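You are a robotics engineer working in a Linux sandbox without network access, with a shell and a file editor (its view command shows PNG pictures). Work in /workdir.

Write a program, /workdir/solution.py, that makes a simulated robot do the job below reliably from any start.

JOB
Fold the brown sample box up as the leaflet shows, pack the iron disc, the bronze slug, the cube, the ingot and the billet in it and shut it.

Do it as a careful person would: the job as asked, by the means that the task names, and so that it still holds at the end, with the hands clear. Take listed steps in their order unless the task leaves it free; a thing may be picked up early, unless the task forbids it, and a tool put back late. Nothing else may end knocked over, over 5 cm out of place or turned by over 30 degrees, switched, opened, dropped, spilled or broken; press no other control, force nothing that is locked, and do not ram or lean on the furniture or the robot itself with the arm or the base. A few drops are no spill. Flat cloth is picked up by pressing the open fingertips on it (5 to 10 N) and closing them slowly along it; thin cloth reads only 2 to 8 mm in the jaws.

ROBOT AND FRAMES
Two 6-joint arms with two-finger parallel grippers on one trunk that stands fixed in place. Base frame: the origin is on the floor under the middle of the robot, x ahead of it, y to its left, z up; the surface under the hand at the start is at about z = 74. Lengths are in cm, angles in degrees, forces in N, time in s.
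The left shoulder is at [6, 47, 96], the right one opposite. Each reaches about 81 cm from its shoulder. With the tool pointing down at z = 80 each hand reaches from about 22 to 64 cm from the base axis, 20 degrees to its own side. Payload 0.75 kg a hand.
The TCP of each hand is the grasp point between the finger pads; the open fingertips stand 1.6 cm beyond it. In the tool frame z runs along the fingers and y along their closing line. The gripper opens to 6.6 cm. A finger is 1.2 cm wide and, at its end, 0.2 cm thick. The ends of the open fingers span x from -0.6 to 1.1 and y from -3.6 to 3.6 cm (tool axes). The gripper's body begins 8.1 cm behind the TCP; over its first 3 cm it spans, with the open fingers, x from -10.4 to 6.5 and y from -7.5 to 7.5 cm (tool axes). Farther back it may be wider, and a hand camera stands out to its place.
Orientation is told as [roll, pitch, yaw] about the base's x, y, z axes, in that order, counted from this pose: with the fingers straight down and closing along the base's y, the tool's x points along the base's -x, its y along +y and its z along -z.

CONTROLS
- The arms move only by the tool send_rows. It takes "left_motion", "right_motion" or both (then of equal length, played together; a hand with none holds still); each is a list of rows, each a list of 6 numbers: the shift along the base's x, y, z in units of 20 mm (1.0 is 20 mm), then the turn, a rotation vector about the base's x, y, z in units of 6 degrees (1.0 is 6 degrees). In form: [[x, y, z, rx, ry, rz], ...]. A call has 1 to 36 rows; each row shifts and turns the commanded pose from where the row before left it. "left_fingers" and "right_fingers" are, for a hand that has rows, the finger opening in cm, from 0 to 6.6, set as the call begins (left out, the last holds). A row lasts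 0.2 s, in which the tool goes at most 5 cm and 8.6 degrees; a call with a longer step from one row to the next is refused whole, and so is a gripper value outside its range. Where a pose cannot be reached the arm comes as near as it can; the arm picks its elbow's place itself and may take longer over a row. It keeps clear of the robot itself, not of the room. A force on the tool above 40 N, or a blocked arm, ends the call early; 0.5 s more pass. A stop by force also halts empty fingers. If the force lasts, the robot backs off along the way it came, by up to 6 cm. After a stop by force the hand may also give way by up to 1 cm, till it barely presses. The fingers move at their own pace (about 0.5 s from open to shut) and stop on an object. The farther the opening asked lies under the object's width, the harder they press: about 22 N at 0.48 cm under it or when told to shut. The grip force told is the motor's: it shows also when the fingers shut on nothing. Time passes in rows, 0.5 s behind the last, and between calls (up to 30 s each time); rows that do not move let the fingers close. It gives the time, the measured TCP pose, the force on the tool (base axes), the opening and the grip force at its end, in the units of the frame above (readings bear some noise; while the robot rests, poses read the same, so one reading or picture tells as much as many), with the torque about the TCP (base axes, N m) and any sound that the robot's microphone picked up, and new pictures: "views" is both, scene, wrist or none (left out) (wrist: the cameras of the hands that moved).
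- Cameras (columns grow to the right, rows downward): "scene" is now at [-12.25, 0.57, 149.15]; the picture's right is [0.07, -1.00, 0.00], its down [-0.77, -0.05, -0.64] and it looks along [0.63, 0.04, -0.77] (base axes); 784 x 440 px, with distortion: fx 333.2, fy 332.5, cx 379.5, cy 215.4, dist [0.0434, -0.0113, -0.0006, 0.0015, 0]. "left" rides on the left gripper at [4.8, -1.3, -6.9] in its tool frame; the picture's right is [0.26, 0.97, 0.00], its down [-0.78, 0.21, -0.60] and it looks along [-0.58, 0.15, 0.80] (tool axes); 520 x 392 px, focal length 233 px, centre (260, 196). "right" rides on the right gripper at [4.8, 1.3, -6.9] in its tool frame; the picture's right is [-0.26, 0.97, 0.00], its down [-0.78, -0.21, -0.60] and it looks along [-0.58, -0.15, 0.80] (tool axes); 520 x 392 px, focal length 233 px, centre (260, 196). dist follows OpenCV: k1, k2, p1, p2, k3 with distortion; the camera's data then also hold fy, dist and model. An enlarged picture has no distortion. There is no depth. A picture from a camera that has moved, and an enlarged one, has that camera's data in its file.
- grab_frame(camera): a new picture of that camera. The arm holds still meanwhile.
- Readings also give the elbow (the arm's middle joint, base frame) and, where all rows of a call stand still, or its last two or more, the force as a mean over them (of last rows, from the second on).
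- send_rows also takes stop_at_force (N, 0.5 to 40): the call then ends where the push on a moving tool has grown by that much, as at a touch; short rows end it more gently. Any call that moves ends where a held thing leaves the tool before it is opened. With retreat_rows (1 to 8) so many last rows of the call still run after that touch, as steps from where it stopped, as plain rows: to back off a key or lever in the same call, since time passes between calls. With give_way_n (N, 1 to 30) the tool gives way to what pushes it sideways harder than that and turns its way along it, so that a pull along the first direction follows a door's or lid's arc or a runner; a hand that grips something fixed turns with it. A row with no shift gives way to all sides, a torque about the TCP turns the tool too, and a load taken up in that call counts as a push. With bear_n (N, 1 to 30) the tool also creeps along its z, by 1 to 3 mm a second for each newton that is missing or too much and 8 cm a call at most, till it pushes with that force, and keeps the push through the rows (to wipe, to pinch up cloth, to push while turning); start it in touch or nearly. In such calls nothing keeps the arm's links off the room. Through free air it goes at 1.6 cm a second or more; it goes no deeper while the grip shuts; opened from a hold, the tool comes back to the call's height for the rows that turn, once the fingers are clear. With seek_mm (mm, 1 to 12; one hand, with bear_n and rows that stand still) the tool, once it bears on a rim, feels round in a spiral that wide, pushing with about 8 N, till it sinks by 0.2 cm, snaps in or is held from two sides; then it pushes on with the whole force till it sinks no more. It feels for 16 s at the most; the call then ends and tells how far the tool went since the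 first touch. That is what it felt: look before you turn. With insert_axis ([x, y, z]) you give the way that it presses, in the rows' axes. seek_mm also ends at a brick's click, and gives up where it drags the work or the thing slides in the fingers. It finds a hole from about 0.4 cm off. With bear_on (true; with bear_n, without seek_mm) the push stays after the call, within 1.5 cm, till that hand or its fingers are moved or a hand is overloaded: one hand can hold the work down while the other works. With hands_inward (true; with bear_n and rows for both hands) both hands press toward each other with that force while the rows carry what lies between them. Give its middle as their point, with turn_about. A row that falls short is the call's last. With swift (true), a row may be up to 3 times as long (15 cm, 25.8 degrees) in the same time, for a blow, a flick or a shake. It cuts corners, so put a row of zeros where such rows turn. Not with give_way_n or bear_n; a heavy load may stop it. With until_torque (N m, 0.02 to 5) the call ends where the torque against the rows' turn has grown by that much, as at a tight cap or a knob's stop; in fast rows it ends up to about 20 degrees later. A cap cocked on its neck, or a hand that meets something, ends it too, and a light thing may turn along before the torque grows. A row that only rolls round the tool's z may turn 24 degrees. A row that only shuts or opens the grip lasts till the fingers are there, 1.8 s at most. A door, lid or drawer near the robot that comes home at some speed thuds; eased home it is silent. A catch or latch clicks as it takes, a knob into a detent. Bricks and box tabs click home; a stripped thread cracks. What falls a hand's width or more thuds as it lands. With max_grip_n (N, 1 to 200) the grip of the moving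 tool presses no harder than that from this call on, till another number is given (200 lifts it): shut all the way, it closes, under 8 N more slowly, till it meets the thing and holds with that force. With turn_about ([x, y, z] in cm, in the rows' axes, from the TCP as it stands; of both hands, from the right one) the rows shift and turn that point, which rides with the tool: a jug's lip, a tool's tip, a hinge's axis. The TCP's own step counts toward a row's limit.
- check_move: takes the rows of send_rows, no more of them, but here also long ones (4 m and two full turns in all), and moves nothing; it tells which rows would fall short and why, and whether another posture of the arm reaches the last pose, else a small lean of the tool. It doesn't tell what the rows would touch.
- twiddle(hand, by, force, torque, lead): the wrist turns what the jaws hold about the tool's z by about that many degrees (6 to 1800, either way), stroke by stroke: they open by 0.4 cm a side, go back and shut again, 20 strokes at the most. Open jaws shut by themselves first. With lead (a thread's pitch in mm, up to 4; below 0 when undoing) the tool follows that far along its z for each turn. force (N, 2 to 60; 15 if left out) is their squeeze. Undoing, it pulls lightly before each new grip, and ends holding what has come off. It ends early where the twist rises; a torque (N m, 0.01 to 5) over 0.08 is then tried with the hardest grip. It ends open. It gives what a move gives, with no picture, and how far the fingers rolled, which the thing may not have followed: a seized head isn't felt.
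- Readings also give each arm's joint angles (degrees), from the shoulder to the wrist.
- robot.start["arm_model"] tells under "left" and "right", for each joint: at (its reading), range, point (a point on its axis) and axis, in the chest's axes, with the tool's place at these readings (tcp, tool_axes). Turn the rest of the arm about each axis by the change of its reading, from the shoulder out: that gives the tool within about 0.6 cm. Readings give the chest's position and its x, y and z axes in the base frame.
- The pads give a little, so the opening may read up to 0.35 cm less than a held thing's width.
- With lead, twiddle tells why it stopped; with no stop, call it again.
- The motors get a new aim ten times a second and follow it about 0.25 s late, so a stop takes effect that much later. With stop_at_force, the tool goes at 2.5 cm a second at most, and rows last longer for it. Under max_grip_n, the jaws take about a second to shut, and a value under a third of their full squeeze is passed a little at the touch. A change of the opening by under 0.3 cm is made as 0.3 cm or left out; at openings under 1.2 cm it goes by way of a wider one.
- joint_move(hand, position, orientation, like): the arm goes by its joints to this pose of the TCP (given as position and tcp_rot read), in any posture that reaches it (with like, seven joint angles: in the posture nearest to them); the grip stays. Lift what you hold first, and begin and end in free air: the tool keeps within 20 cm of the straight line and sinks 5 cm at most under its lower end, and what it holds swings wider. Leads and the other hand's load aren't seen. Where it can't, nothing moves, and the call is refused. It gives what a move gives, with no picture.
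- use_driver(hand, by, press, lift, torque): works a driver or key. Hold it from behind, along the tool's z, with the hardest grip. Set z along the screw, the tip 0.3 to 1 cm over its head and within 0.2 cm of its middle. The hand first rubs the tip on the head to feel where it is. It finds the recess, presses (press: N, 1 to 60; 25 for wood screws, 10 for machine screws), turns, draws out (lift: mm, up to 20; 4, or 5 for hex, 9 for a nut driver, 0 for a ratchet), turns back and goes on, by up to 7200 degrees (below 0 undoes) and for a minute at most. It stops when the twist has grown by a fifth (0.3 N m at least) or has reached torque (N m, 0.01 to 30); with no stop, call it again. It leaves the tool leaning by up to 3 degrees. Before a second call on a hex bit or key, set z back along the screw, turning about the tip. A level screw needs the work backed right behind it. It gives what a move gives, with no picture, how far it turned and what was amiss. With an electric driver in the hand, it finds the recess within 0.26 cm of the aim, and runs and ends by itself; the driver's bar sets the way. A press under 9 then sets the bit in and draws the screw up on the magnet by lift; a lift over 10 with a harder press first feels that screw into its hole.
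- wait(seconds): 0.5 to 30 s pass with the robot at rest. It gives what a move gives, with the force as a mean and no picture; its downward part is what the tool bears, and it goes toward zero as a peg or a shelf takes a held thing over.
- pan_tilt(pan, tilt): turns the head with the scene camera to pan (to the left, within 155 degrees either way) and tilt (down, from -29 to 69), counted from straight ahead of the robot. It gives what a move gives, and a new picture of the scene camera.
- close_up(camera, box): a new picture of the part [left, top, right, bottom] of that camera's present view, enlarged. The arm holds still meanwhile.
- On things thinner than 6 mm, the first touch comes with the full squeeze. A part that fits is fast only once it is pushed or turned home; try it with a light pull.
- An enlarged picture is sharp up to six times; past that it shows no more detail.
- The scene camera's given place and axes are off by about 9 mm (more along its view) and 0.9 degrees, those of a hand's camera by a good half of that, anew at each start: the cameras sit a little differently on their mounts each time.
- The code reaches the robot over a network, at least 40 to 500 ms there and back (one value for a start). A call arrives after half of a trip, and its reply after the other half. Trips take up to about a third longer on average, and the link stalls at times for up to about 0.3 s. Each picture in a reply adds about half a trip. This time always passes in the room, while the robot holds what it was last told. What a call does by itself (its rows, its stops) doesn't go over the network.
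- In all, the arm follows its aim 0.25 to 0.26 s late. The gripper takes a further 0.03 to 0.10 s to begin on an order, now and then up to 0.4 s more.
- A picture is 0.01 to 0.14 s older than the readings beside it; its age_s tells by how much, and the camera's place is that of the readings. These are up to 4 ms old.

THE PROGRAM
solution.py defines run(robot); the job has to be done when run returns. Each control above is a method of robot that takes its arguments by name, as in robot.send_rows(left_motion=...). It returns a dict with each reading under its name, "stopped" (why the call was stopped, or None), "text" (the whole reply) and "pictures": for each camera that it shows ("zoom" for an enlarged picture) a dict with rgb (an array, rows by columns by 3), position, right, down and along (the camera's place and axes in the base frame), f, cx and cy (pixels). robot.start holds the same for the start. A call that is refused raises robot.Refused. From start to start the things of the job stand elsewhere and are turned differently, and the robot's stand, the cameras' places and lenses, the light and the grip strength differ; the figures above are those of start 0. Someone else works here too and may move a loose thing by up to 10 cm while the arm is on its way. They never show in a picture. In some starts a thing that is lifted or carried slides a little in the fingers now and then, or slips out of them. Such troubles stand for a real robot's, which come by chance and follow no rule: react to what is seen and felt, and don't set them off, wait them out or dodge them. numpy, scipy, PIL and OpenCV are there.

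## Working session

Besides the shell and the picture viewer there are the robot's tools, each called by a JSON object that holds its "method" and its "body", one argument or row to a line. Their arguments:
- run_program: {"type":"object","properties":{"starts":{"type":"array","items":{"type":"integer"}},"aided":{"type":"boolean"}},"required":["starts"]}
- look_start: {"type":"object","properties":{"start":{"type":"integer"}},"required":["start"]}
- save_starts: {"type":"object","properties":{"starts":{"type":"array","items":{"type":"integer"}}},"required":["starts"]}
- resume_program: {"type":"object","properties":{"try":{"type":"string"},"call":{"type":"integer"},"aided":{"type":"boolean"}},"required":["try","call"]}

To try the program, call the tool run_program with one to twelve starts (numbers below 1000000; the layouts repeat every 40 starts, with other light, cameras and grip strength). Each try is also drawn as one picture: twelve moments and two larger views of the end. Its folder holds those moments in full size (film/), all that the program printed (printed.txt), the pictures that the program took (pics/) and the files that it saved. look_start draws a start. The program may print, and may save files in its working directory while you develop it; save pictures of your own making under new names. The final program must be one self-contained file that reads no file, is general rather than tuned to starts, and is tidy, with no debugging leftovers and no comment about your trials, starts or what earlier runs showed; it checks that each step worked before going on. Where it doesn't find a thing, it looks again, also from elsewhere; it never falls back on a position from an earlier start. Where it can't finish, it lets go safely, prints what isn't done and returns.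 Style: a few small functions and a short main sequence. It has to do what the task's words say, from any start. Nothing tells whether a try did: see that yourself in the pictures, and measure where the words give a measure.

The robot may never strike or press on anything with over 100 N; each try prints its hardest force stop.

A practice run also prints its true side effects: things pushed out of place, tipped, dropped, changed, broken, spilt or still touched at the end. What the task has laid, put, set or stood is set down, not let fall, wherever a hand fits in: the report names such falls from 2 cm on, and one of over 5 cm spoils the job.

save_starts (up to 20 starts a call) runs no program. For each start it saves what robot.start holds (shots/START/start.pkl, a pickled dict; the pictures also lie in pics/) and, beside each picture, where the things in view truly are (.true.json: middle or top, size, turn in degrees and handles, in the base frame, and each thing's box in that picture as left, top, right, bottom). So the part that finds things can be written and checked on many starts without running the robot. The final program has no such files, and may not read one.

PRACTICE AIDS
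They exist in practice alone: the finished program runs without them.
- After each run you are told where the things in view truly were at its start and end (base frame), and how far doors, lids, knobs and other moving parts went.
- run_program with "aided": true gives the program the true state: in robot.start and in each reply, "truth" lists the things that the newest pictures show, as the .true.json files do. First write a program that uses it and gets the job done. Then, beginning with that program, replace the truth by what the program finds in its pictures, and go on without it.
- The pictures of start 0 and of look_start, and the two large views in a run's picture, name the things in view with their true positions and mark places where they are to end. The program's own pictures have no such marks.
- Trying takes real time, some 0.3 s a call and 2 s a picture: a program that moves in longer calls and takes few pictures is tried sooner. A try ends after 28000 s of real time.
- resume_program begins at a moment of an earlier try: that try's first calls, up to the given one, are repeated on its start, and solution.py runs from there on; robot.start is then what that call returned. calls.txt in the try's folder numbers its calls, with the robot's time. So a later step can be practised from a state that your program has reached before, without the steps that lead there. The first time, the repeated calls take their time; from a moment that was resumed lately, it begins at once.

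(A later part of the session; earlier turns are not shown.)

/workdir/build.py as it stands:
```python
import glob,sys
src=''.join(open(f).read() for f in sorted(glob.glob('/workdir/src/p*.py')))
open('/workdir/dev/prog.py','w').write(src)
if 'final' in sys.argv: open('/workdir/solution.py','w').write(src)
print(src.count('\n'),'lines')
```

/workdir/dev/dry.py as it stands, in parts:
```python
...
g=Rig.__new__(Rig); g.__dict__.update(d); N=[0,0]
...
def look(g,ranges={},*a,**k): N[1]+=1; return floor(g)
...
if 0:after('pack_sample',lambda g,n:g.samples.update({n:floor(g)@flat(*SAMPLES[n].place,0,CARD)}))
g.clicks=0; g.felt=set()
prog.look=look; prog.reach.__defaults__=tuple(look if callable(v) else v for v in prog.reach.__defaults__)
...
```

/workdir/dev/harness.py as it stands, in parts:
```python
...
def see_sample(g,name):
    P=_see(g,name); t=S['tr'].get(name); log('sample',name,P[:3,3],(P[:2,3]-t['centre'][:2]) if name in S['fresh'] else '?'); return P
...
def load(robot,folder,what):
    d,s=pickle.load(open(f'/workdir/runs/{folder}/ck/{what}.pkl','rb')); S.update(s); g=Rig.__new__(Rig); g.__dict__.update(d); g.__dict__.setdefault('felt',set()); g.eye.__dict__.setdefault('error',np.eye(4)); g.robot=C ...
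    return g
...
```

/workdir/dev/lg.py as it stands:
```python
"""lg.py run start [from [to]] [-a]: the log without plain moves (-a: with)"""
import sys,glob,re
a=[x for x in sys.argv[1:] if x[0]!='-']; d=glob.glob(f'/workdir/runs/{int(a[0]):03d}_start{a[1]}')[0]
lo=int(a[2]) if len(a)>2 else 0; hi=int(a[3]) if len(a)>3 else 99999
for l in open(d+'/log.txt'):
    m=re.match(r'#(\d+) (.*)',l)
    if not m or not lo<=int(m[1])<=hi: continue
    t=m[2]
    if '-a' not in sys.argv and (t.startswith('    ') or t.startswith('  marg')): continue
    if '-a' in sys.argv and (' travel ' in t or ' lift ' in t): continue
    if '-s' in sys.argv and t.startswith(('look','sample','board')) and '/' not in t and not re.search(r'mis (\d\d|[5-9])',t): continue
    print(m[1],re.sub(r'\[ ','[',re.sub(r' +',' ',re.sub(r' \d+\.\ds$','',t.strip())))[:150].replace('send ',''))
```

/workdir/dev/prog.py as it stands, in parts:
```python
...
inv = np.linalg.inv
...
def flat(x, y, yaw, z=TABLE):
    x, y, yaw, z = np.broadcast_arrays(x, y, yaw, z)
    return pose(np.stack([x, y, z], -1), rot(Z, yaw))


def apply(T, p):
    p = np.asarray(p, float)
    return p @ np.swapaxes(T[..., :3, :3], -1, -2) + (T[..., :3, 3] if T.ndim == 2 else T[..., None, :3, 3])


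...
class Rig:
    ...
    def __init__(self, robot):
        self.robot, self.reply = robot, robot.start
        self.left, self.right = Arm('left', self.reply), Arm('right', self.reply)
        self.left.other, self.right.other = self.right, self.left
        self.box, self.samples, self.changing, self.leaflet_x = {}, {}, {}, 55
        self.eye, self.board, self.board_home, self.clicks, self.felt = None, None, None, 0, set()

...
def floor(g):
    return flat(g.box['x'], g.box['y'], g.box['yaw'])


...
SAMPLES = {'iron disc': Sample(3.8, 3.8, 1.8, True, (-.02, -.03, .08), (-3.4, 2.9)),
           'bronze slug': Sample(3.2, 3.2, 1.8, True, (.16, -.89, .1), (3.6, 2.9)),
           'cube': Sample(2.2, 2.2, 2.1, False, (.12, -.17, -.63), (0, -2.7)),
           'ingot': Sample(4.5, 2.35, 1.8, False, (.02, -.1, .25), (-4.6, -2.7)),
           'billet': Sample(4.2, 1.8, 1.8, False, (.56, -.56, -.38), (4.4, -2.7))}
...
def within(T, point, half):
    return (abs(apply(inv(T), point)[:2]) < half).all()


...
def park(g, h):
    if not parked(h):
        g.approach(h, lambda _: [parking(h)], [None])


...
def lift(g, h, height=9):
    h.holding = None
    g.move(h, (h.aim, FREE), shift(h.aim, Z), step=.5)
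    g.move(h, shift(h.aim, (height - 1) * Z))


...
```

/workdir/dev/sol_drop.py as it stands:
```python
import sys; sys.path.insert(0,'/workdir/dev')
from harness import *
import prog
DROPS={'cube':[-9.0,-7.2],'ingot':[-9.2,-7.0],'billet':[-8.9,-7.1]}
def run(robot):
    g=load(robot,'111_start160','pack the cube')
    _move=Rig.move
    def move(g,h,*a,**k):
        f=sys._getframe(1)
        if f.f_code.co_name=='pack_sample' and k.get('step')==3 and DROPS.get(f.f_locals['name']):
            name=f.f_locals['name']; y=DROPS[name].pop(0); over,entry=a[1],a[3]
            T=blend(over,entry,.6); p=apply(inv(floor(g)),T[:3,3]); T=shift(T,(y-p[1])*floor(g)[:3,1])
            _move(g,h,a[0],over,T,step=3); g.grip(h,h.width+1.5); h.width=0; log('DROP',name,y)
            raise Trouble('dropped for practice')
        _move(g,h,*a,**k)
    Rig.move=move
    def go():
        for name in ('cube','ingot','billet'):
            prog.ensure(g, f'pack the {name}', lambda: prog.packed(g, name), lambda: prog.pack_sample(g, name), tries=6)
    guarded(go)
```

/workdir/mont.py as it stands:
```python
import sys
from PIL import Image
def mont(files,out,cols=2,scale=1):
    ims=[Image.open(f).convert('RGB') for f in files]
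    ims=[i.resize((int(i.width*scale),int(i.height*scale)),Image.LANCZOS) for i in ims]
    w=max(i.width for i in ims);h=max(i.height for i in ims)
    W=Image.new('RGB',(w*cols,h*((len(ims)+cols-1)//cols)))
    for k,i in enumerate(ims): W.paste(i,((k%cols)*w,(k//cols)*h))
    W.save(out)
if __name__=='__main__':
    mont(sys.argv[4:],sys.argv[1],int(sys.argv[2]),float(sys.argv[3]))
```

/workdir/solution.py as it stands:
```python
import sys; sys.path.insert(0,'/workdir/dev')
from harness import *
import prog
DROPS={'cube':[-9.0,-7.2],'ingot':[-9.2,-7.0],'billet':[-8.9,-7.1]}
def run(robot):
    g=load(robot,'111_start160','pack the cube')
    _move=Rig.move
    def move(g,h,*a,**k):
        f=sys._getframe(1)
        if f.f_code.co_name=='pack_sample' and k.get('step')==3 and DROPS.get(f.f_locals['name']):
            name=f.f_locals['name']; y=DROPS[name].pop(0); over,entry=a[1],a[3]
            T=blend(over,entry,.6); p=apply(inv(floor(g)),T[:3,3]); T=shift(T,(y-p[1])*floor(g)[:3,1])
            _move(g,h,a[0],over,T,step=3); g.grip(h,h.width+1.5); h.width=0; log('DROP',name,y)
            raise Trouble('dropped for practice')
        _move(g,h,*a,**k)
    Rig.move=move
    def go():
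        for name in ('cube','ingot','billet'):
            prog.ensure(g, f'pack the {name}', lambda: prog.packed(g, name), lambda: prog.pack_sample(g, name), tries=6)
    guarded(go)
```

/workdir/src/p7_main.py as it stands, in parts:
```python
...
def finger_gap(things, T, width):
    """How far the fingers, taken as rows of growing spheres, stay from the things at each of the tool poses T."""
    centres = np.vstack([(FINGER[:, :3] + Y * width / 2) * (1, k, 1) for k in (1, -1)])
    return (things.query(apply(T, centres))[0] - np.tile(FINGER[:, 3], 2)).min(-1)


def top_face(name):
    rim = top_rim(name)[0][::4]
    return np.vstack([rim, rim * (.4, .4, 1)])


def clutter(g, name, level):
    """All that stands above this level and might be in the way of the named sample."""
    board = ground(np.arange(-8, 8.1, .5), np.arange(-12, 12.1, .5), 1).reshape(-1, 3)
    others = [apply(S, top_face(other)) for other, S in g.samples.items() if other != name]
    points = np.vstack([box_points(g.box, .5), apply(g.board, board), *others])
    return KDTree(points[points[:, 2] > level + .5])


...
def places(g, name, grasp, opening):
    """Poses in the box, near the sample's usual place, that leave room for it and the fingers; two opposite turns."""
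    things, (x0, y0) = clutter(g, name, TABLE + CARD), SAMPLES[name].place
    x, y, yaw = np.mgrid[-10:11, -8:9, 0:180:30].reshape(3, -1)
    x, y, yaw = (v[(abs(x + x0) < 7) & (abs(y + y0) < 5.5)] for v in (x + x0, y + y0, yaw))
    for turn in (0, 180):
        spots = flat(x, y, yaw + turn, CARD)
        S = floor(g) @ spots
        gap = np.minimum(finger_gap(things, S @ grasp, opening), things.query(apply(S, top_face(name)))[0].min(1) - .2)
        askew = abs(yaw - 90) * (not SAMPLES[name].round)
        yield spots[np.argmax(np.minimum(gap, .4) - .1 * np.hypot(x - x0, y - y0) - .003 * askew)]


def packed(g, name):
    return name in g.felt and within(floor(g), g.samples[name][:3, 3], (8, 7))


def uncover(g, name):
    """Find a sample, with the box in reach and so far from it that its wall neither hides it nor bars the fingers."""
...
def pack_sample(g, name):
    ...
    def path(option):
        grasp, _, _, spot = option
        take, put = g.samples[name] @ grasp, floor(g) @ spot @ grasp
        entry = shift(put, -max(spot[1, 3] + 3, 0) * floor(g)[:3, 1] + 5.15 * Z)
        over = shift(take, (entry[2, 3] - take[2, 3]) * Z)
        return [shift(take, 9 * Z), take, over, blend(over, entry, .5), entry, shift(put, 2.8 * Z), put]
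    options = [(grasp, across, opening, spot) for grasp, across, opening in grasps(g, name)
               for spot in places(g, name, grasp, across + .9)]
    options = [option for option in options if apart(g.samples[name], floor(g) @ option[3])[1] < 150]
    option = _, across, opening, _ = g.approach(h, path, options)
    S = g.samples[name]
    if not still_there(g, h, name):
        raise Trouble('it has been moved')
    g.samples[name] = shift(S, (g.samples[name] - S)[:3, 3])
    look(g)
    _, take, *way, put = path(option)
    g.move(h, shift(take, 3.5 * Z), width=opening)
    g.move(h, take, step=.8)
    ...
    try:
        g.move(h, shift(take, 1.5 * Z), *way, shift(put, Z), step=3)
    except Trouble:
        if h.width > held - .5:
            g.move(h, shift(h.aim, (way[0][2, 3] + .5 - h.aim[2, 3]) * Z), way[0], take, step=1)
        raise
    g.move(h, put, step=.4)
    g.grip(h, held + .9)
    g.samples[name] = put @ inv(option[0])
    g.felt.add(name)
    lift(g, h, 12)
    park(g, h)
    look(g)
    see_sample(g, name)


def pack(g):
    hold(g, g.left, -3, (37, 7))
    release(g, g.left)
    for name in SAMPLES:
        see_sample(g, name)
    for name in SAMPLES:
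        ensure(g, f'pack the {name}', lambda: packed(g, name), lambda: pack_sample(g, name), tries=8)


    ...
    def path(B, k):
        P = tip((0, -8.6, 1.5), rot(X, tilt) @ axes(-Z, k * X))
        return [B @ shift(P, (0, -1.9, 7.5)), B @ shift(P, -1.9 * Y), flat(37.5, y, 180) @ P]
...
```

View /tmp/m.png

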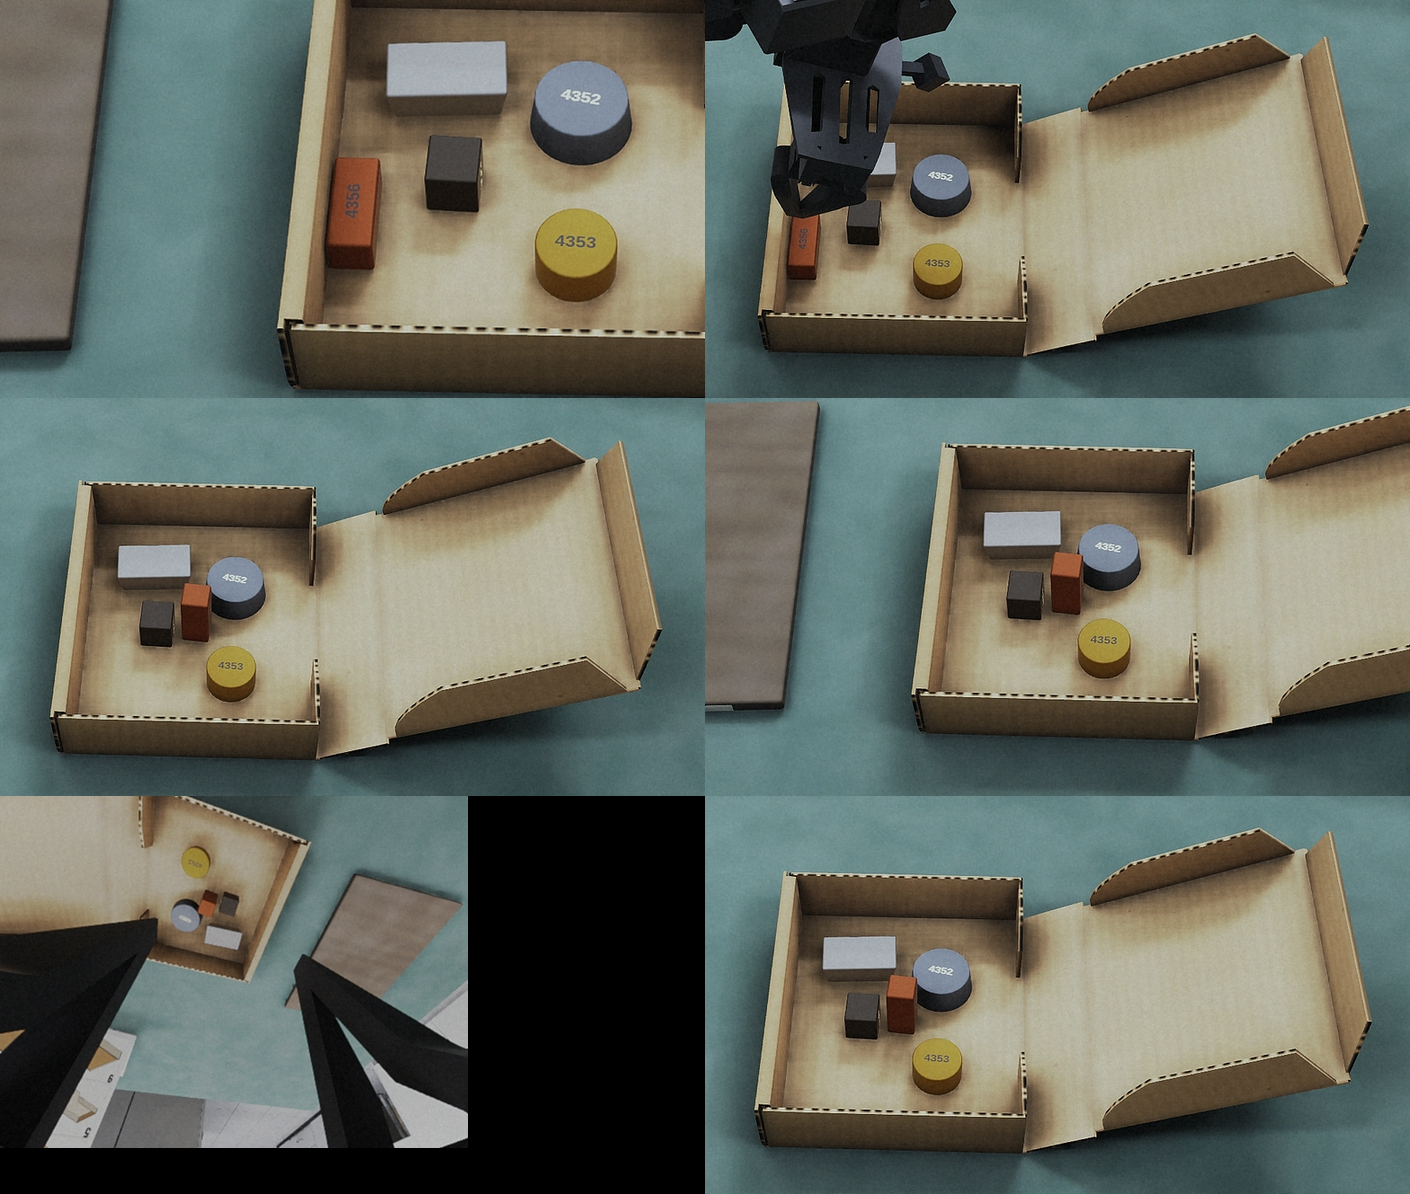

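```bash
cd /workdir && grep -n "felt" src/*.py dev/dry.py dev/harness.py && python3 - <<'E'
import sys; sys.path.insert(0,'dev'); from ed import *
sub(2,"self.clicks, self.felt = None, None, None, 0, set()","self.clicks = None, None, None, 0")
sub(2,"self.box, self.samples, self.changing, self.leaflet_x = {}, {}, {}, 55","self.box, self.samples, self.packed, self.changing, self.leaflet_x = {}, {}, {}, {}, 55")
sub(7,"""    others = [apply(S, top_face(other)) for other, S in g.samples.items() if other != name]
""","""    poses = {**g.samples, **{other: floor(g) @ S for other, S in g.packed.items()}}
    others = [apply(S, top_face(other)) for other, S in poses.items() if other != name]
""")
sub(7,"""        gap = np.minimum(finger_gap(things, S @ grasp, opening), things.query(apply(S, top_face(name)))[0].min(1) - .2)
""","""        own_gap = things.query(apply(S, top_face(name)))[0].min(1)
        gap = np.minimum(finger_gap(things, S @ grasp, opening), 4 * own_gap - 2)
""")
sub(7,'''def packed(g, name):
    return name in g.felt and within(floor(g), g.samples[name][:3, 3], (8, 7))


''','')
sub(7,"""    g.samples[name] = put @ inv(option[0])
    g.felt.add(name)
    lift(g, h, 12)
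    park(g, h)
    look(g)
    see_sample(g, name)
""","""    g.samples[name], g.packed[name] = floor(g) @ spot, spot
    lift(g, h, 12)
    park(g, h)
    g.packed[name] = inv(look(g)) @ see_sample(g, name)
    if not within(floor(g), g.samples[name][:3, 3], (8, 7)):
        del g.packed[name]
""")
sub(7,"option = _, across, opening, _ = g.approach","option = _, _, opening, spot = g.approach")
sub(7,"lambda: packed(g, name)","lambda: name in g.packed")
sub('dev/dry.py',"g.felt=set()","g.packed={}")
sub('dev/harness.py',"g.__dict__.setdefault('felt',set())","g.__dict__.setdefault('packed',{n:inv(floor(g))@g.samples[n] for n in g.__dict__.get('felt',())})")
sub('dev/sol_drop.py',"prog.packed(g, name)","name in g.packed")
E
python3 build.py; sed -n '/^def uncover/,/^def shove/p' src/p7_main.py; python3 dev/dry.py 093_start18 | tail -5
```

```text
src/p2_arms.py:104:        self.eye, self.board, self.board_home, self.clicks, self.felt = None, None, None, 0, set()
src/p6_fold.py:164:    if 'wall top' in g.felt:
src/p6_fold.py:178:    g.felt.add('wall top')
src/p6_fold.py:183:        g.felt.add('inner wall')
src/p6_fold.py:270:        g.felt.add(name)
src/p6_fold.py:309:    ensure(g, 'roll the front wall over', lambda: 'inner wall' in g.felt, lambda: roll_over(g))
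src/p6_fold.py:317:        ensure(g, f'fold the {name}', lambda: name in g.felt and g.box[name] > 86, lambda: hem_wing(g, s))
src/p7_main.py:55:    return name in g.felt and within(floor(g), g.samples[name][:3, 3], (8, 7))
src/p7_main.py:110:    g.felt.add(name)
dev/dry.py:35:g.clicks=0; g.felt=set()
dev/harness.py:84:    d,s=pickle.load(open(f'/workdir/runs/{folder}/ck/{what}.pkl','rb')); S.update(s); g=Rig.__new__(Rig); g.__dict__.update(d); g.__dict__.setdefault('felt',set()); g.eye.__dict__.setdefault('error',np.eye(4)); g.robot=Counter(robot); g.reply=robot.start; g.eye.g=g; S['g']=g
1553 lines
def uncover(g, name):
    """Find a sample, with the box in reach and so far from it that its wall neither hides it nor bars the fingers."""
    same_board(g)
    y = np.clip(g.box['y'], 3.5, 7)
    try:
        place = see_sample(g, name)[:3, 3]
        if not within(floor(g), place, (9, 8)):
            y = np.clip(place[1] - 13.5, 1, y)
    except Trouble:
        y = max(y - 4, 1)
    if (apart(floor(g), flat(37, y, 180)) > (2.5, 12)).any():
        hold(g, g.left, 7, (37, y), width=4)
        release(g, g.left)
    see_sample(g, name)


def pack_sample(g, name):
    """Carry a sample just over the wall and set it down on the box's floor."""
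    h = g.left
    uncover(g, name)

    def path(option):
        grasp, _, _, spot = option
        take, put = g.samples[name] @ grasp, floor(g) @ spot @ grasp
        entry = shift(put, -max(spot[1, 3] + 3, 0) * floor(g)[:3, 1] + 5.15 * Z)
        over = shift(take, (entry[2, 3] - take[2, 3]) * Z)
        return [shift(take, 9 * Z), take, over, blend(over, entry, .5), entry, shift(put, 2.8 * Z), put]
    options = [(grasp, across, opening, spot) for grasp, across, opening in grasps(g, name)
               for spot in places(g, name, grasp, across + .9)]
    options = [option for option in options if apart(g.samples[name], floor(g) @ option[3])[1] < 150]
    option = _, _, opening, spot = g.approach(h, path, options)
    S = g.samples[name]
    if not still_there(g, h, name):
        raise Trouble('it has been moved')
    g.samples[name] = shift(S, (g.samples[name] - S)[:3, 3])
    look(g)
    _, take, *way, put = path(option)
    g.move(h, shift(take, 3.5 * Z), width=opening)
    g.move(h, take, step=.8)
    g.grip(h, 0)
    held = h.width
    if held < SAMPLES[name].width - .6:
        raise Trouble('it is not in the fingers')
    try:
        g.move(h, shift(take, 1.5 * Z), *way, shift(put, Z), step=3)
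    except Trouble:
        if h.width > held - .5:
            g.move(h, shift(h.aim, (way[0][2, 3] + .5 - h.aim[2, 3]) * Z), way[0], take, step=1)
        raise
    g.move(h, put, step=.4)
    g.grip(h, held + .9)
    g.samples[name], g.packed[name] = floor(g) @ spot, spot
    lift(g, h, 12)
    park(g, h)
    g.packed[name] = inv(look(g)) @ see_sample(g, name)
    if not within(floor(g), g.samples[name][:3, 3], (8, 7)):
        del g.packed[name]


def pack(g):
    hold(g, g.left, -3, (37, 7))
    release(g, g.left)
    for name in SAMPLES:
        see_sample(g, name)
    for name in SAMPLES:
        ensure(g, f'pack the {name}', lambda: name in g.packed, lambda: pack_sample(g, name), tries=8)


def shove(g, h, y, tilt):
crease the left side [0, 0];    margin 7.1 right crease_side
raise the left side [14, 3]; crease the right side [27, 9];    margin 7.0 right crease_side
raise the right side [46, 13]; fold the left front ear in [57, 18]; fold the right front ear in [71, 24]; crease the front wall [79, 28]; roll the front wall over [100, 33]; Traceback (most recent call last):
  File "/workdir/dev/dry.py", line 49, in <module>
    prog.fold(g); prog.pack(g); prog.shut(g); g.board_home=flat(39,-2.5,121); prog.put_board_back(g); print('done',N)
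    ~~~~~~~~~^^^
  File "/workdir/dev/prog.py", line 1350, in fold
    ensure(g, 'roll the front wall over', lambda: 'inner wall' in g.felt, lambda: roll_over(g))
    ~~~~~~^^^^^^^^^^^^^^^^^^^^^^^^^^^^^^^^^^^^^^^^^^^^^^^^^^^^^^^^^^^^^^^^^^^^^^^^^^^^^^^^^^^^^
  File "/workdir/dev/dry.py", line 47, in ensure
    def ensure(g,what,*a,**k): print(what,N,end='; '); _e(g,what,*a,**k)
                                                       ~~^^^^^^^^^^^^^^^
  File "/workdir/dev/prog.py", line 878, in ensure
    if done():
       ~~~~^^
  File "/workdir/dev/prog.py", line 1350, in <lambda>
    ensure(g, 'roll the front wall over', lambda: 'inner wall' in g.felt, lambda: roll_over(g))
                                                                  ^^^^^^
AttributeError: 'Rig' object has no attribute 'felt'
```

```bash
cd /workdir && python3 - <<'E'
import sys; sys.path.insert(0,'dev'); from ed import *
sub(2,"self.clicks = None, None, None, 0","self.clicks, self.felt = None, None, None, 0, set()")
sub('dev/dry.py',"g.packed={}","g.packed={}; g.felt=set()")
sub('dev/harness.py',"for n in g.__dict__.get('felt',())})","for n in g.felt if n in SAMPLES})")
sub('dev/sol_drop.py',"DROPS={'cube':[-9.0,-7.2],'ingot':[-9.2,-7.0],'billet':[-8.9,-7.1]}","DROPS={'cube':[-9.0,-8.6],'ingot':[-8.4,-7.6],'billet':[-7.1,-8.9]}")
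E
python3 build.py; python3 dev/dry.py 093_start18 | tail -3; cp dev/sol_drop.py solution.py
```

```text
1553 lines
fold the left back ear in [129, 38];    margin 7.2 right fold_ear
fold the right back ear in [140, 44]; crease the back wall [148, 48];    margin 6.1 left crease_wall
raise the back wall [176, 56]; crease the right wing [191, 62]; fold the right wing [203, 66]; crease the left wing [212, 69]; fold the left wing [224, 73]; fold the flap [233, 76]; pack the iron disc [255, 83]; pack the bronze slug [265, 86]; pack the cube [275, 89]; pack the ingot [285, 92]; pack the billet [295, 95]; push the box before the right hand [305, 98]; shut the lid [312, 101]; push the box out of the way [321, 105]; put the board back [328, 108]; done [336, 109]
```

{"method": "resume_program", "body": {
  "try": "111_start160",
  "call": 540,
  "aided": true
}}

```text
start 160: the simulator could not run this start; take another
```

```bash
cd /workdir; ls -d runs/11[2-9]*; ls runs/113_start160 2>/dev/null; tail -5 runs/113_start160/log.txt 2>/dev/null; tail -3 runs/113_start160/calls.txt 2>/dev/null
```

```text
runs/112_start160
runs/113_start160
ck
log.txt
looks
pics
printed.txt
solution.py
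#722   match ingot scene 0.09 [9.4 7.9]
#723   match ingot scene 0.45 [1.  0.8]
#724   match ingot scene 0.22 [2.1 0.6]
#725   match ingot scene 0.23 [2.  0.6]
#726     send l move e [-0.2  0.2  0.1] F [ 2. -1. -0.] w 6.6 at [ 25.8  44.2 106.1]
```

```bash
cd /workdir && python3 dev/lg.py 113 160 | cut -c1-150 | grep -v "board\|look" | head -90; cat runs/113_start160/printed.txt; ls runs/113_start160/pics | grep png | tail -12 | tr '\n' ' '
```

```text
540 STEP pack the cube t=0
543 match cube scene 0.76 [-0.3 0.2]
543 sample cube [41.28 22.72 75. ] [-0.32 0.22]
544 match cube scene 0.76 [-0.3 0.2]
544 sample cube [41.3 22.74 75. ] [-0.3 0.24]
546 match cube scene 0.73 [-0.3 0.2]
552 DROP cube -9.0
552 PRINT pack the cube: dropped for practice
560 RETRY pack the cube
563 match cube scene 0.13 [-5.5 10.8]
564 match cube scene 0.43 [-1. 0.1]
565 match cube scene 0.40 [-1. 0.5]
566 match cube scene 0.36 [-0.9 0.4]
567 match cube scene 0.38 [-1. 0.6]
570 match cube hand 0.33 [-0.8 0.5]
572 match cube hand 0.41 [-0.6 0.2]
574 match cube hand 0.27 [-0.6 0.3]
589 match cube scene 0.13 [-5.6 10.8]
590 match cube scene 0.49 [-1. 0.1]
590 sample cube [41.51 16.51 74. ] [-0.29 0.31]
592 match cube scene 0.80 [-0.9 0.1]
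598 DROP cube -8.6
598 PRINT pack the cube: dropped for practice
606 RETRY pack the cube
609 match cube scene 0.80 [-1. -0.1]
609 sample cube [40.9 16.07 74. ] [-0.3 0.17]
610 match cube scene 0.76 [-1.1 -0. ]
610 sample cube [40.86 16.12 74. ] [-0.34 0.22]
612 match cube scene 0.79 [-1. -0.1]
624 match cube scene 0.86 [-0.7 0.1]
624 sample cube [36.67 5.88 74.29] [-0.23 0.18]
625 STEP pack the ingot t=968
628 match ingot scene 0.86 [-0.4 0.1]
628 sample ingot [36.84 30.5 75. ] [-0.36 0.1 ]
629 match ingot scene 0.87 [-0.4 0.1]
629 sample ingot [36.82 30.51 75. ] [-0.38 0.11]
631 match ingot scene 0.88 [-0.4 0.1]
637 DROP ingot -8.4
637 PRINT pack the ingot: dropped for practice
645 RETRY pack the ingot
648 match ingot scene 0.06 [8.7 16.9]
649 match ingot scene 0.22 [-0.5 1.2]
650 match ingot scene 0.16 [-3.7 -10.1]
651 match ingot scene 0.77 [-0.7 0.1]
651 sample ingot [33.43 16.03 74. ] [-0.07 0.33]
652 match ingot scene 0.82 [-0.7 -0. ]
652 sample ingot [33.42 15.9 74. ] [-0.08 0.2 ]
654 match ingot scene 0.81 [-0.7 0.1]
660 DROP ingot -7.6
660 PRINT pack the ingot: dropped for practice
668 RETRY pack the ingot
671 match ingot scene 0.12 [-0.1 -2.1]
672 match ingot scene 0.09 [9.5 7.8]
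673 match ingot scene 0.40 [1. 1.2]
674 match ingot scene 0.22 [2.2 0.6]
675 match ingot scene 0.22 [2.1 0.5]
678 match ingot hand 0.24 [-1.3 6.9]
680 match ingot hand 0.23 [-7.4 -6.7]
682 match ingot hand 0.16 [13.2 6.2]
683 match ingot scene 0.11 [-0.2 -2.1]
684 match ingot scene 0.10 [13.8 21.1]
685 match ingot scene 0.40 [1. 1.2]
686 match ingot scene 0.20 [2.1 0.6]
687 match ingot scene 0.20 [2. 0.5]
690 match ingot hand 0.29 [-1.3 6.9]
692 match ingot hand 0.23 [-7.3 -6.7]
694 match ingot hand 0.16 [13.3 6.1]
694 PRINT pack the ingot: the ingot is not to be seen
699 RETRY pack the ingot
702 match ingot scene 0.12 [-0.3 -2.1]
703 match ingot scene 0.09 [9.5 7.8]
704 match ingot scene 0.48 [1. 0.7]
704 sample ingot [41.69 13.03 74. ] [1.79 0.93]
705 match ingot scene 0.21 [2. 0.6]
706 match ingot scene 0.09 [9.5 7.8]
707 match ingot scene 0.48 [1. 0.7]
707 sample ingot [41.69 13.03 74. ] [1.79 0.93]
709 match ingot scene 0.19 [2. 0.6]
710 match ingot hand 0.23 [1.3 7.2]
710 PRINT pack the ingot: it has been moved
718 RETRY pack the ingot
721 match ingot scene 0.21 [2. 0.6]
722 match ingot scene 0.09 [9.4 7.9]
723 match ingot scene 0.45 [1. 0.8]
724 match ingot scene 0.22 [2.1 0.6]
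725 match ingot scene 0.23 [2. 0.6]
765_zoom.png 766_zoom.png 768_zoom.png 769_left.png 777_zoom.png 778_zoom.png 779_zoom.png 780_zoom.png 781_zoom.png 782_zoom.png 783_zoom.png 784_zoom.png 
```

```bash
cd /workdir && P=runs/113_start160/pics; ls $P | grep png | awk -F_ '$1>=725' | tr '\n' ' '; python3 mont.py /tmp/m.png 2 0.9 $P/777_zoom.png $P/780_zoom.png $P/782_zoom.png $P/769_left.png
```

```text
727_zoom.png 728_zoom.png 729_zoom.png 730_zoom.png 731_zoom.png 732_zoom.png 733_zoom.png 734_zoom.png 737_left.png 739_left.png 741_left.png 742_zoom.png 743_zoom.png 744_zoom.png 745_zoom.png 746_zoom.png 749_left.png 751_left.png 753_left.png 758_zoom.png 759_zoom.png 760_zoom.png 761_zoom.png 762_zoom.png 763_zoom.png 764_zoom.png 765_zoom.png 766_zoom.png 768_zoom.png 769_left.png 777_zoom.png 778_zoom.png 779_zoom.png 780_zoom.png 781_zoom.png 782_zoom.png 783_zoom.png 784_zoom.png 
```

View /tmp/m.png

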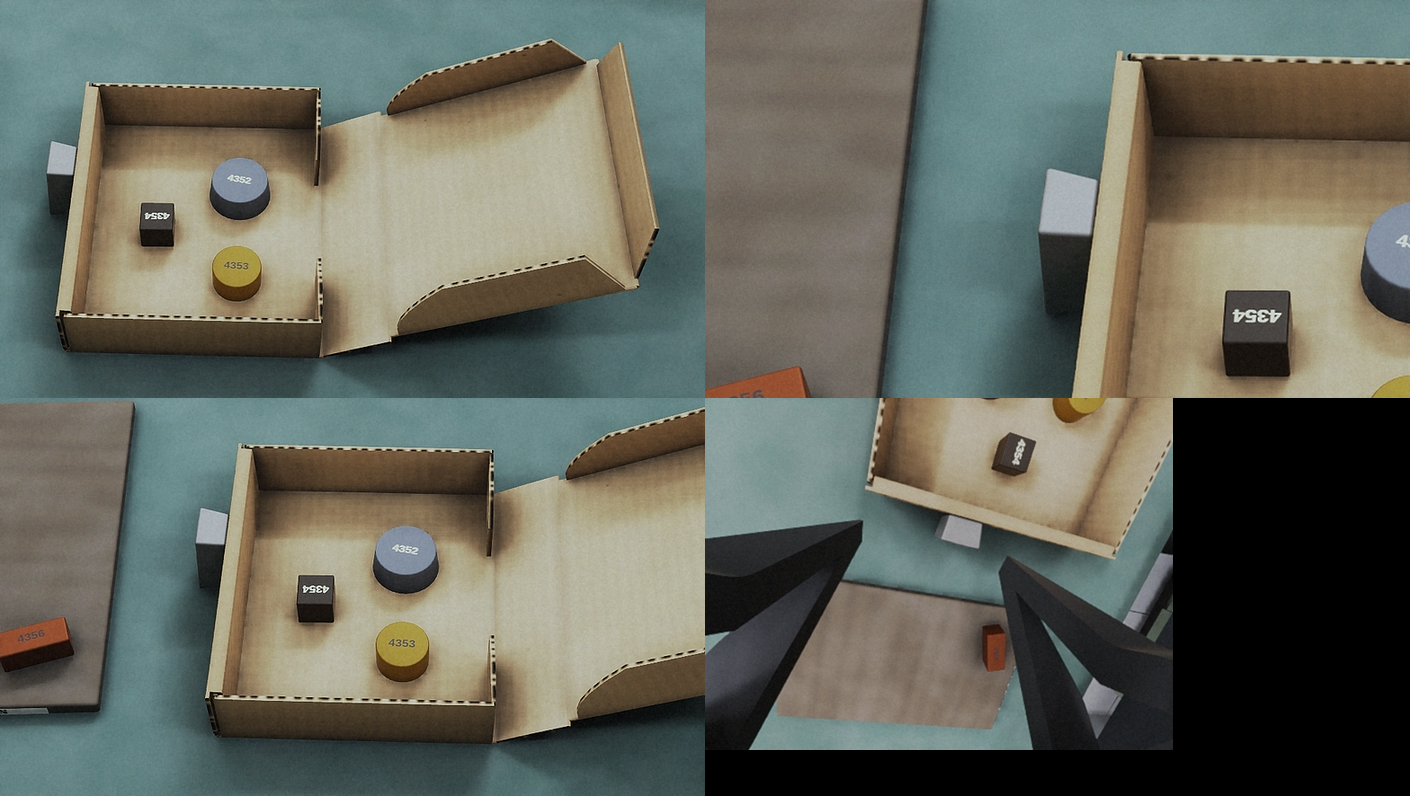

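```bash
cd /workdir && python3 - <<'E'
import sys; sys.path.insert(0,'dev'); from ed import *
sub(7,"flat(37, y, 180)) > (2.5, 12)","flat(37, y, 180)) > (2, 12)")
E
python3 build.py final; python3 dev/dry.py 093_start18 | tail -1 | tail -c 200; awk 'length>120' solution.py | wc -l; head -20 solution.py; mkdir -p dev/good114 && cp src/*.py solution.py dev/good114/
```

```text
1553 lines
got [285, 92]; pack the billet [295, 95]; push the box before the right hand [305, 98]; shut the lid [312, 101]; push the box out of the way [321, 105]; put the board back [328, 108]; done [336, 109]
0
"""Fold the sample box, pack the five samples and shut the lid.

Lengths are in cm, angles in degrees, forces in N.  Poses are 4 x 4 matrices.  The box's own frame has its origin
under the middle of its floor, y toward the lid and x toward its right side.
"""
from collections import namedtuple

import cv2
import numpy as np
from scipy.optimize import least_squares
from scipy.spatial import KDTree
from scipy.spatial.transform import Rotation

X, Y, Z = np.eye(3)
inv = np.linalg.inv
rng = np.random.default_rng(0)

TABLE = 74.0
DECK_EDGE, DECK_TOP = 19.5, 83.3
CARD = 0.29
```

{"method": "run_program", "body": {
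  "starts": [243,246,248,250,252,254,257,259,261,266,268,273]
}}

```text
start 243: the program ran to its end; ended at 1112 s after 613 calls; force stops 0; side effects: none; picture: runs/114_start243/film.png
truly, at the start (base frame, cm): brown sample box middle [32.6, -16.5, 74.1], turned -147.0 degrees; iron disc middle [35.2, 9.7, 75.9], turned -151.0 degrees; brown sample box inside top [32.7, -16.6, 74.3], turned -147.0 degrees; bronze slug middle [38.4, 18.1, 75.9], turned -144.0 degrees; cube middle [29.7, 16.0, 76.0], turned -137.0 degrees; ingot middle [32.9, 24.4, 75.9], turned -130.0 degrees; billet middle [24.1, 22.3, 75.9], turned -123.0 degrees; brown sample box front wall middle [26.9, -7.7, 74.1], turned to -0.0 degrees (shut 90.0, open 0.0); brown sample box wall top middle [25.5, -5.5, 74.1], turned to -0.0 degrees (shut 90.0, open 0.0); brown sample box inner wall middle [24.2, -3.4, 74.1], turned to 0.0 degrees (shut 90.0, open 0.0); round robin board middle [32.6, 18.7, 74.5], turned -139.0 degrees; brown sample box left front ear middle [36.4, -1.3, 74.1], turned to -0.0 degrees (shut 90.0, open 0.0); brown sample box right front ear middle [17.2, -13.6, 74.1], turned to -0.0 degrees (shut 90.0, open 0.0); brown sample box left side middle [42.2, -10.3, 74.1], turned to 0.0 degrees (shut 90.0, open 0.0); brown sample box right side middle [23.0, -22.6, 74.1], turned to 0.0 degrees (shut 90.0, open 0.0); brown sample box back wall middle [38.2, -25.2, 74.1], turned to -0.0 degrees (shut 90.0, open 0.0)
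truly, at the end (base frame, cm): brown sample box middle [38.4, -17.8, 74.1], turned -179.0 degrees; iron disc middle [41.8, -20.3, 75.2], turned -145.0 degrees; brown sample box inside top [38.4, -17.9, 74.3], turned -179.0 degrees; bronze slug middle [34.8, -20.6, 75.2], turned -137.0 degrees; ingot middle [42.9, -15.0, 75.2], turned 92.0 degrees; brown sample box right back ear middle [32.0, -25.7, 76.4], turned to 89.4 degrees (shut 90.0, open 0.0); brown sample box back wall middle [38.6, -26.0, 76.4], turned to 87.4 degrees (shut 90.0, open 0.0); brown sample box right lid wing middle [29.9, -18.4, 76.6], turned to 95.6 degrees (shut 90.0, open 0.0); brown sample box lid middle [38.4, -18.5, 78.3], turned to 95.1 degrees (shut 90.0, open 0.0); brown sample box left back ear middle [45.2, -25.5, 76.4], turned to 89.4 degrees (shut 90.0, open 0.0); brown sample box right side middle [29.3, -18.0, 76.4], turned to 90.0 degrees (shut 90.0, open 0.0); round robin board middle [31.8, 18.2, 74.5], turned -137.0 degrees; brown sample box left lid wing middle [46.9, -18.1, 76.6], turned to 96.8 degrees (shut 90.0, open 0.0); brown sample box left side middle [47.6, -17.6, 76.4], turned to 89.8 degrees (shut 90.0, open 0.0)
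truly, parts that move: brown sample box front wall turns from 90 (shut) to 0 (open) degrees: -0 at the start, -0 to 90 on the way, 89.4 at the end; brown sample box wall top turns from 90 (shut) to 0 (open) degrees: -0 at the start, -0 to 97.6 on the way, 94.9 at the end; brown sample box inner wall turns from 90 (shut) to 0 (open) degrees: 0 at the start, 0 to 108.4 on the way, 84.2 at the end; brown sample box left front ear turns from 90 (shut) to 0 (open) degrees: -0 at the start, -12.7 to 128.1 on the way, 89.6 at the end; brown sample box right front ear turns from 90 (shut) to 0 (open) degrees: -0 at the start, -14.2 to 126.7 on the way, 89.6 at the end; brown sample box left side turns from 90 (shut) to 0 (open) degrees: 0 at the start, -1.1 to 140.5 on the way, 89.8 at the end; brown sample box right side turns from 90 (shut) to 0 (open) degrees: 0 at the start, 0 to 141.3 on the way, 90 at the end; brown sample box back wall turns from 90 (shut) to 0 (open) degrees: -0 at the start, -1.4 to 87.4 on the way, 87.4 at the end

start 246: the program ran to its end; ended at 1136 s after 635 calls; force stops 0; side effects: none; picture: runs/114_start246/film.png
truly, at the start (base frame, cm): brown sample box middle [45.3, -25.9, 74.1], turned 130.0 degrees; iron disc middle [56.1, 12.7, 75.9], turned -25.0 degrees; brown sample box inside top [45.1, -26.0, 74.3], turned 130.0 degrees; bronze slug middle [47.3, 10.4, 75.9], turned -18.0 degrees; cube middle [54.1, 4.5, 76.0], turned -11.0 degrees; ingot middle [45.4, 2.2, 75.9], turned -4.0 degrees; billet middle [52.2, -3.7, 75.9], turned 3.0 degrees; brown sample box right side middle [38.0, -17.1, 74.1], turned to 0.0 degrees (shut 90.0, open 0.0); brown sample box right back ear middle [30.0, -23.7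, 74.1], turned to 0.0 degrees (shut 90.0, open 0.0); brown sample box right front ear middle [46.2, -10.3, 74.1], turned to -0.0 degrees (shut 90.0, open 0.0); brown sample box back wall middle [37.2, -32.5, 74.1], turned to -0.0 degrees (shut 90.0, open 0.0); brown sample box front wall middle [53.3, -19.2, 74.1], turned to -0.0 degrees (shut 90.0, open 0.0); brown sample box wall top middle [55.3, -17.6, 74.1], turned to -0.0 degrees (shut 90.0, open 0.0); brown sample box right lid wing middle [22.7, -31.0, 74.1], turned to 0.0 degrees (shut 90.0, open 0.0); brown sample box inner wall middle [57.3, -16.0, 74.1], turned to 0.0 degrees (shut 90.0, open 0.0); brown sample box lid middle [29.6, -38.8, 74.1], turned to 0.0 degrees (shut 90.0, open 0.0)
truly, at the end (base frame, cm): brown sample box middle [36.8, -18.3, 74.1], turned -180.0 degrees; brown sample box inside top [36.8, -18.5, 74.3], turned -180.0 degrees; brown sample box right back ear middle [30.3, -26.2, 76.4], turned to 89.4 degrees (shut 90.0, open 0.0); brown sample box back wall middle [36.9, -26.6, 76.4], turned to 87.4 degrees (shut 90.0, open 0.0); brown sample box right lid wing middle [28.3, -18.8, 76.6], turned to 96.3 degrees (shut 90.0, open 0.0); brown sample box lid middle [36.8, -19.0, 78.3], turned to 95.0 degrees (shut 90.0, open 0.0); brown sample box left back ear middle [43.5, -26.2, 76.4], turned to 89.4 degrees (shut 90.0, open 0.0); brown sample box right side middle [27.7, -18.3, 76.4], turned to 90.2 degrees (shut 90.0, open 0.0); brown sample box left lid wing middle [45.4, -18.8, 76.6], turned to 96.2 degrees (shut 90.0, open 0.0); brown sample box left side middle [46.0, -18.3, 76.4], turned to 89.8 degrees (shut 90.0, open 0.0)
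truly, parts that move: brown sample box right side turns from 90 (shut) to 0 (open) degrees: 0 at the start, -0.2 to 140.2 on the way, 90.2 at the end; brown sample box right back ear turns from 90 (shut) to 0 (open) degrees: 0 at the start, -12.1 to 157 on the way, 89.4 at the end; brown sample box right front ear turns from 90 (shut) to 0 (open) degrees: -0 at the start, -12.2 to 130.5 on the way, 89.6 at the end; brown sample box back wall turns from 90 (shut) to 0 (open) degrees: -0 at the start, -1.5 to 90.5 on the way, 87.4 at the end; brown sample box front wall turns from 90 (shut) to 0 (open) degrees: -0 at the start, -0 to 89.9 on the way, 89.4 at the end; brown sample box wall top turns from 90 (shut) to 0 (open) degrees: -0 at the start, -0 to 97.8 on the way, 94.7 at the end; brown sample box right lid wing turns from 90 (shut) to 0 (open) degrees: 0 at the start, 0 to 172 on the way, 96.3 at the end; brown sample box inner wall turns from 90 (shut) to 0 (open) degrees: 0 at the start, 0 to 108.2 on the way, 84.4 at the end
crease the front wall: stopped in row 12 (right hand): the held thing left the tool; the commanded pose is now the measured one

start 248: the program ran to its end; ended at 1056 s after 654 calls; force stops 0; side effects: none; picture: runs/114_start248/film.png
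truly, at the start (base frame, cm): brown sample box middle [37.6, -32.4, 74.1], turned 17.0 degrees; iron disc middle [51.7, 9.2, 75.9], turned -113.0 degrees; brown sample box inside top [37.6, -32.2, 74.3], turned 17.0 degrees; bronze slug middle [49.1, 17.8, 75.9], turned -106.0 degrees; cube middle [43.5, 10.7, 76.0], turned -99.0 degrees; ingot middle [40.8, 19.4, 75.9], turned -92.0 degrees; billet middle [35.2, 12.3, 75.9], turned -85.0 degrees; brown sample box right back ear middle [45.4, -19.1, 74.1], turned to 0.0 degrees (shut 90.0, open 0.0); brown sample box back wall middle [34.5, -22.4, 74.1], turned to -0.0 degrees (shut 90.0, open 0.0); round robin board middle [44.1, 14.7, 74.5], turned -101.0 degrees; brown sample box right lid wing middle [41.4, -9.6, 74.1], turned to 0.0 degrees (shut 90.0, open 0.0); brown sample box right side middle [48.5, -28.9, 74.1], turned to 0.0 degrees (shut 90.0, open 0.0); brown sample box lid middle [31.6, -13.0, 74.1], turned to 0.0 degrees (shut 90.0, open 0.0); brown sample box left back ear middle [23.7, -25.9, 74.1], turned to 0.0 degrees (shut 90.0, open 0.0); brown sample box lid flap middle [28.7, -3.9, 74.1], turned to 0.0 degrees (shut 90.0, open 0.0); brown sample box left lid wing middle [21.5, -15.8, 74.1], turned to 0.0 degrees (shut 90.0, open 0.0)
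truly, at the end (base frame, cm): brown sample box middle [36.7, -17.8, 74.1], turned -180.0 degrees; brown sample box inside top [36.7, -18.0, 74.3], turned -180.0 degrees; billet middle [32.3, -14.8, 75.2], turned -90.0 degrees; brown sample box right back ear middle [30.1, -25.7, 76.4], turned to 89.4 degrees (shut 90.0, open 0.0); brown sample box back wall middle [36.7, -26.1, 76.4], turned to 87.4 degrees (shut 90.0, open 0.0); brown sample box left back ear middle [43.3, -25.6, 76.4], turned to 89.4 degrees (shut 90.0, open 0.0); brown sample box right lid wing middle [28.2, -18.3, 76.6], turned to 97.5 degrees (shut 90.0, open 0.0); brown sample box lid middle [36.7, -18.5, 78.3], turned to 95.1 degrees (shut 90.0, open 0.0); brown sample box right side middle [27.5, -17.8, 76.4], turned to 89.8 degrees (shut 90.0, open 0.0); brown sample box left lid wing middle [45.2, -18.3, 76.6], turned to 96.4 degrees (shut 90.0, open 0.0); brown sample box left side middle [45.8, -17.8, 76.4], turned to 89.8 degrees (shut 90.0, open 0.0)
truly, parts that move: brown sample box right back ear turns from 90 (shut) to 0 (open) degrees: 0 at the start, -15.5 to 156.3 on the way, 89.4 at the end; brown sample box back wall turns from 90 (shut) to 0 (open) degrees: -0 at the start, -1.4 to 87.4 on the way, 87.4 at the end; brown sample box right lid wing turns from 90 (shut) to 0 (open) degrees: 0 at the start, -0.4 to 172 on the way, 97.5 at the end; brown sample box right side turns from 90 (shut) to 0 (open) degrees: 0 at the start, -0.1 to 141.7 on the way, 89.8 at the end; brown sample box lid turns from 90 (shut) to 0 (open) degrees: 0 at the start, -4 to 95.1 on the way, 95.1 at the end; brown sample box left back ear turns from 90 (shut) to 0 (open) degrees: 0 at the start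, -10.7 to 157.7 on the way, 89.4 at the end; brown sample box lid flap turns from 90 (shut) to 0 (open) degrees: 0 at the start, -1.4 to 103.6 on the way, 84.5 at the end; brown sample box left lid wing turns from 90 (shut) to 0 (open) degrees: 0 at the start, 0 to 172 on the way, 96.4 at the end

start 250: the program ran to its end; ended at 1063 s after 638 calls; force stops 0; side effects: none; picture: runs/114_start250/film.png
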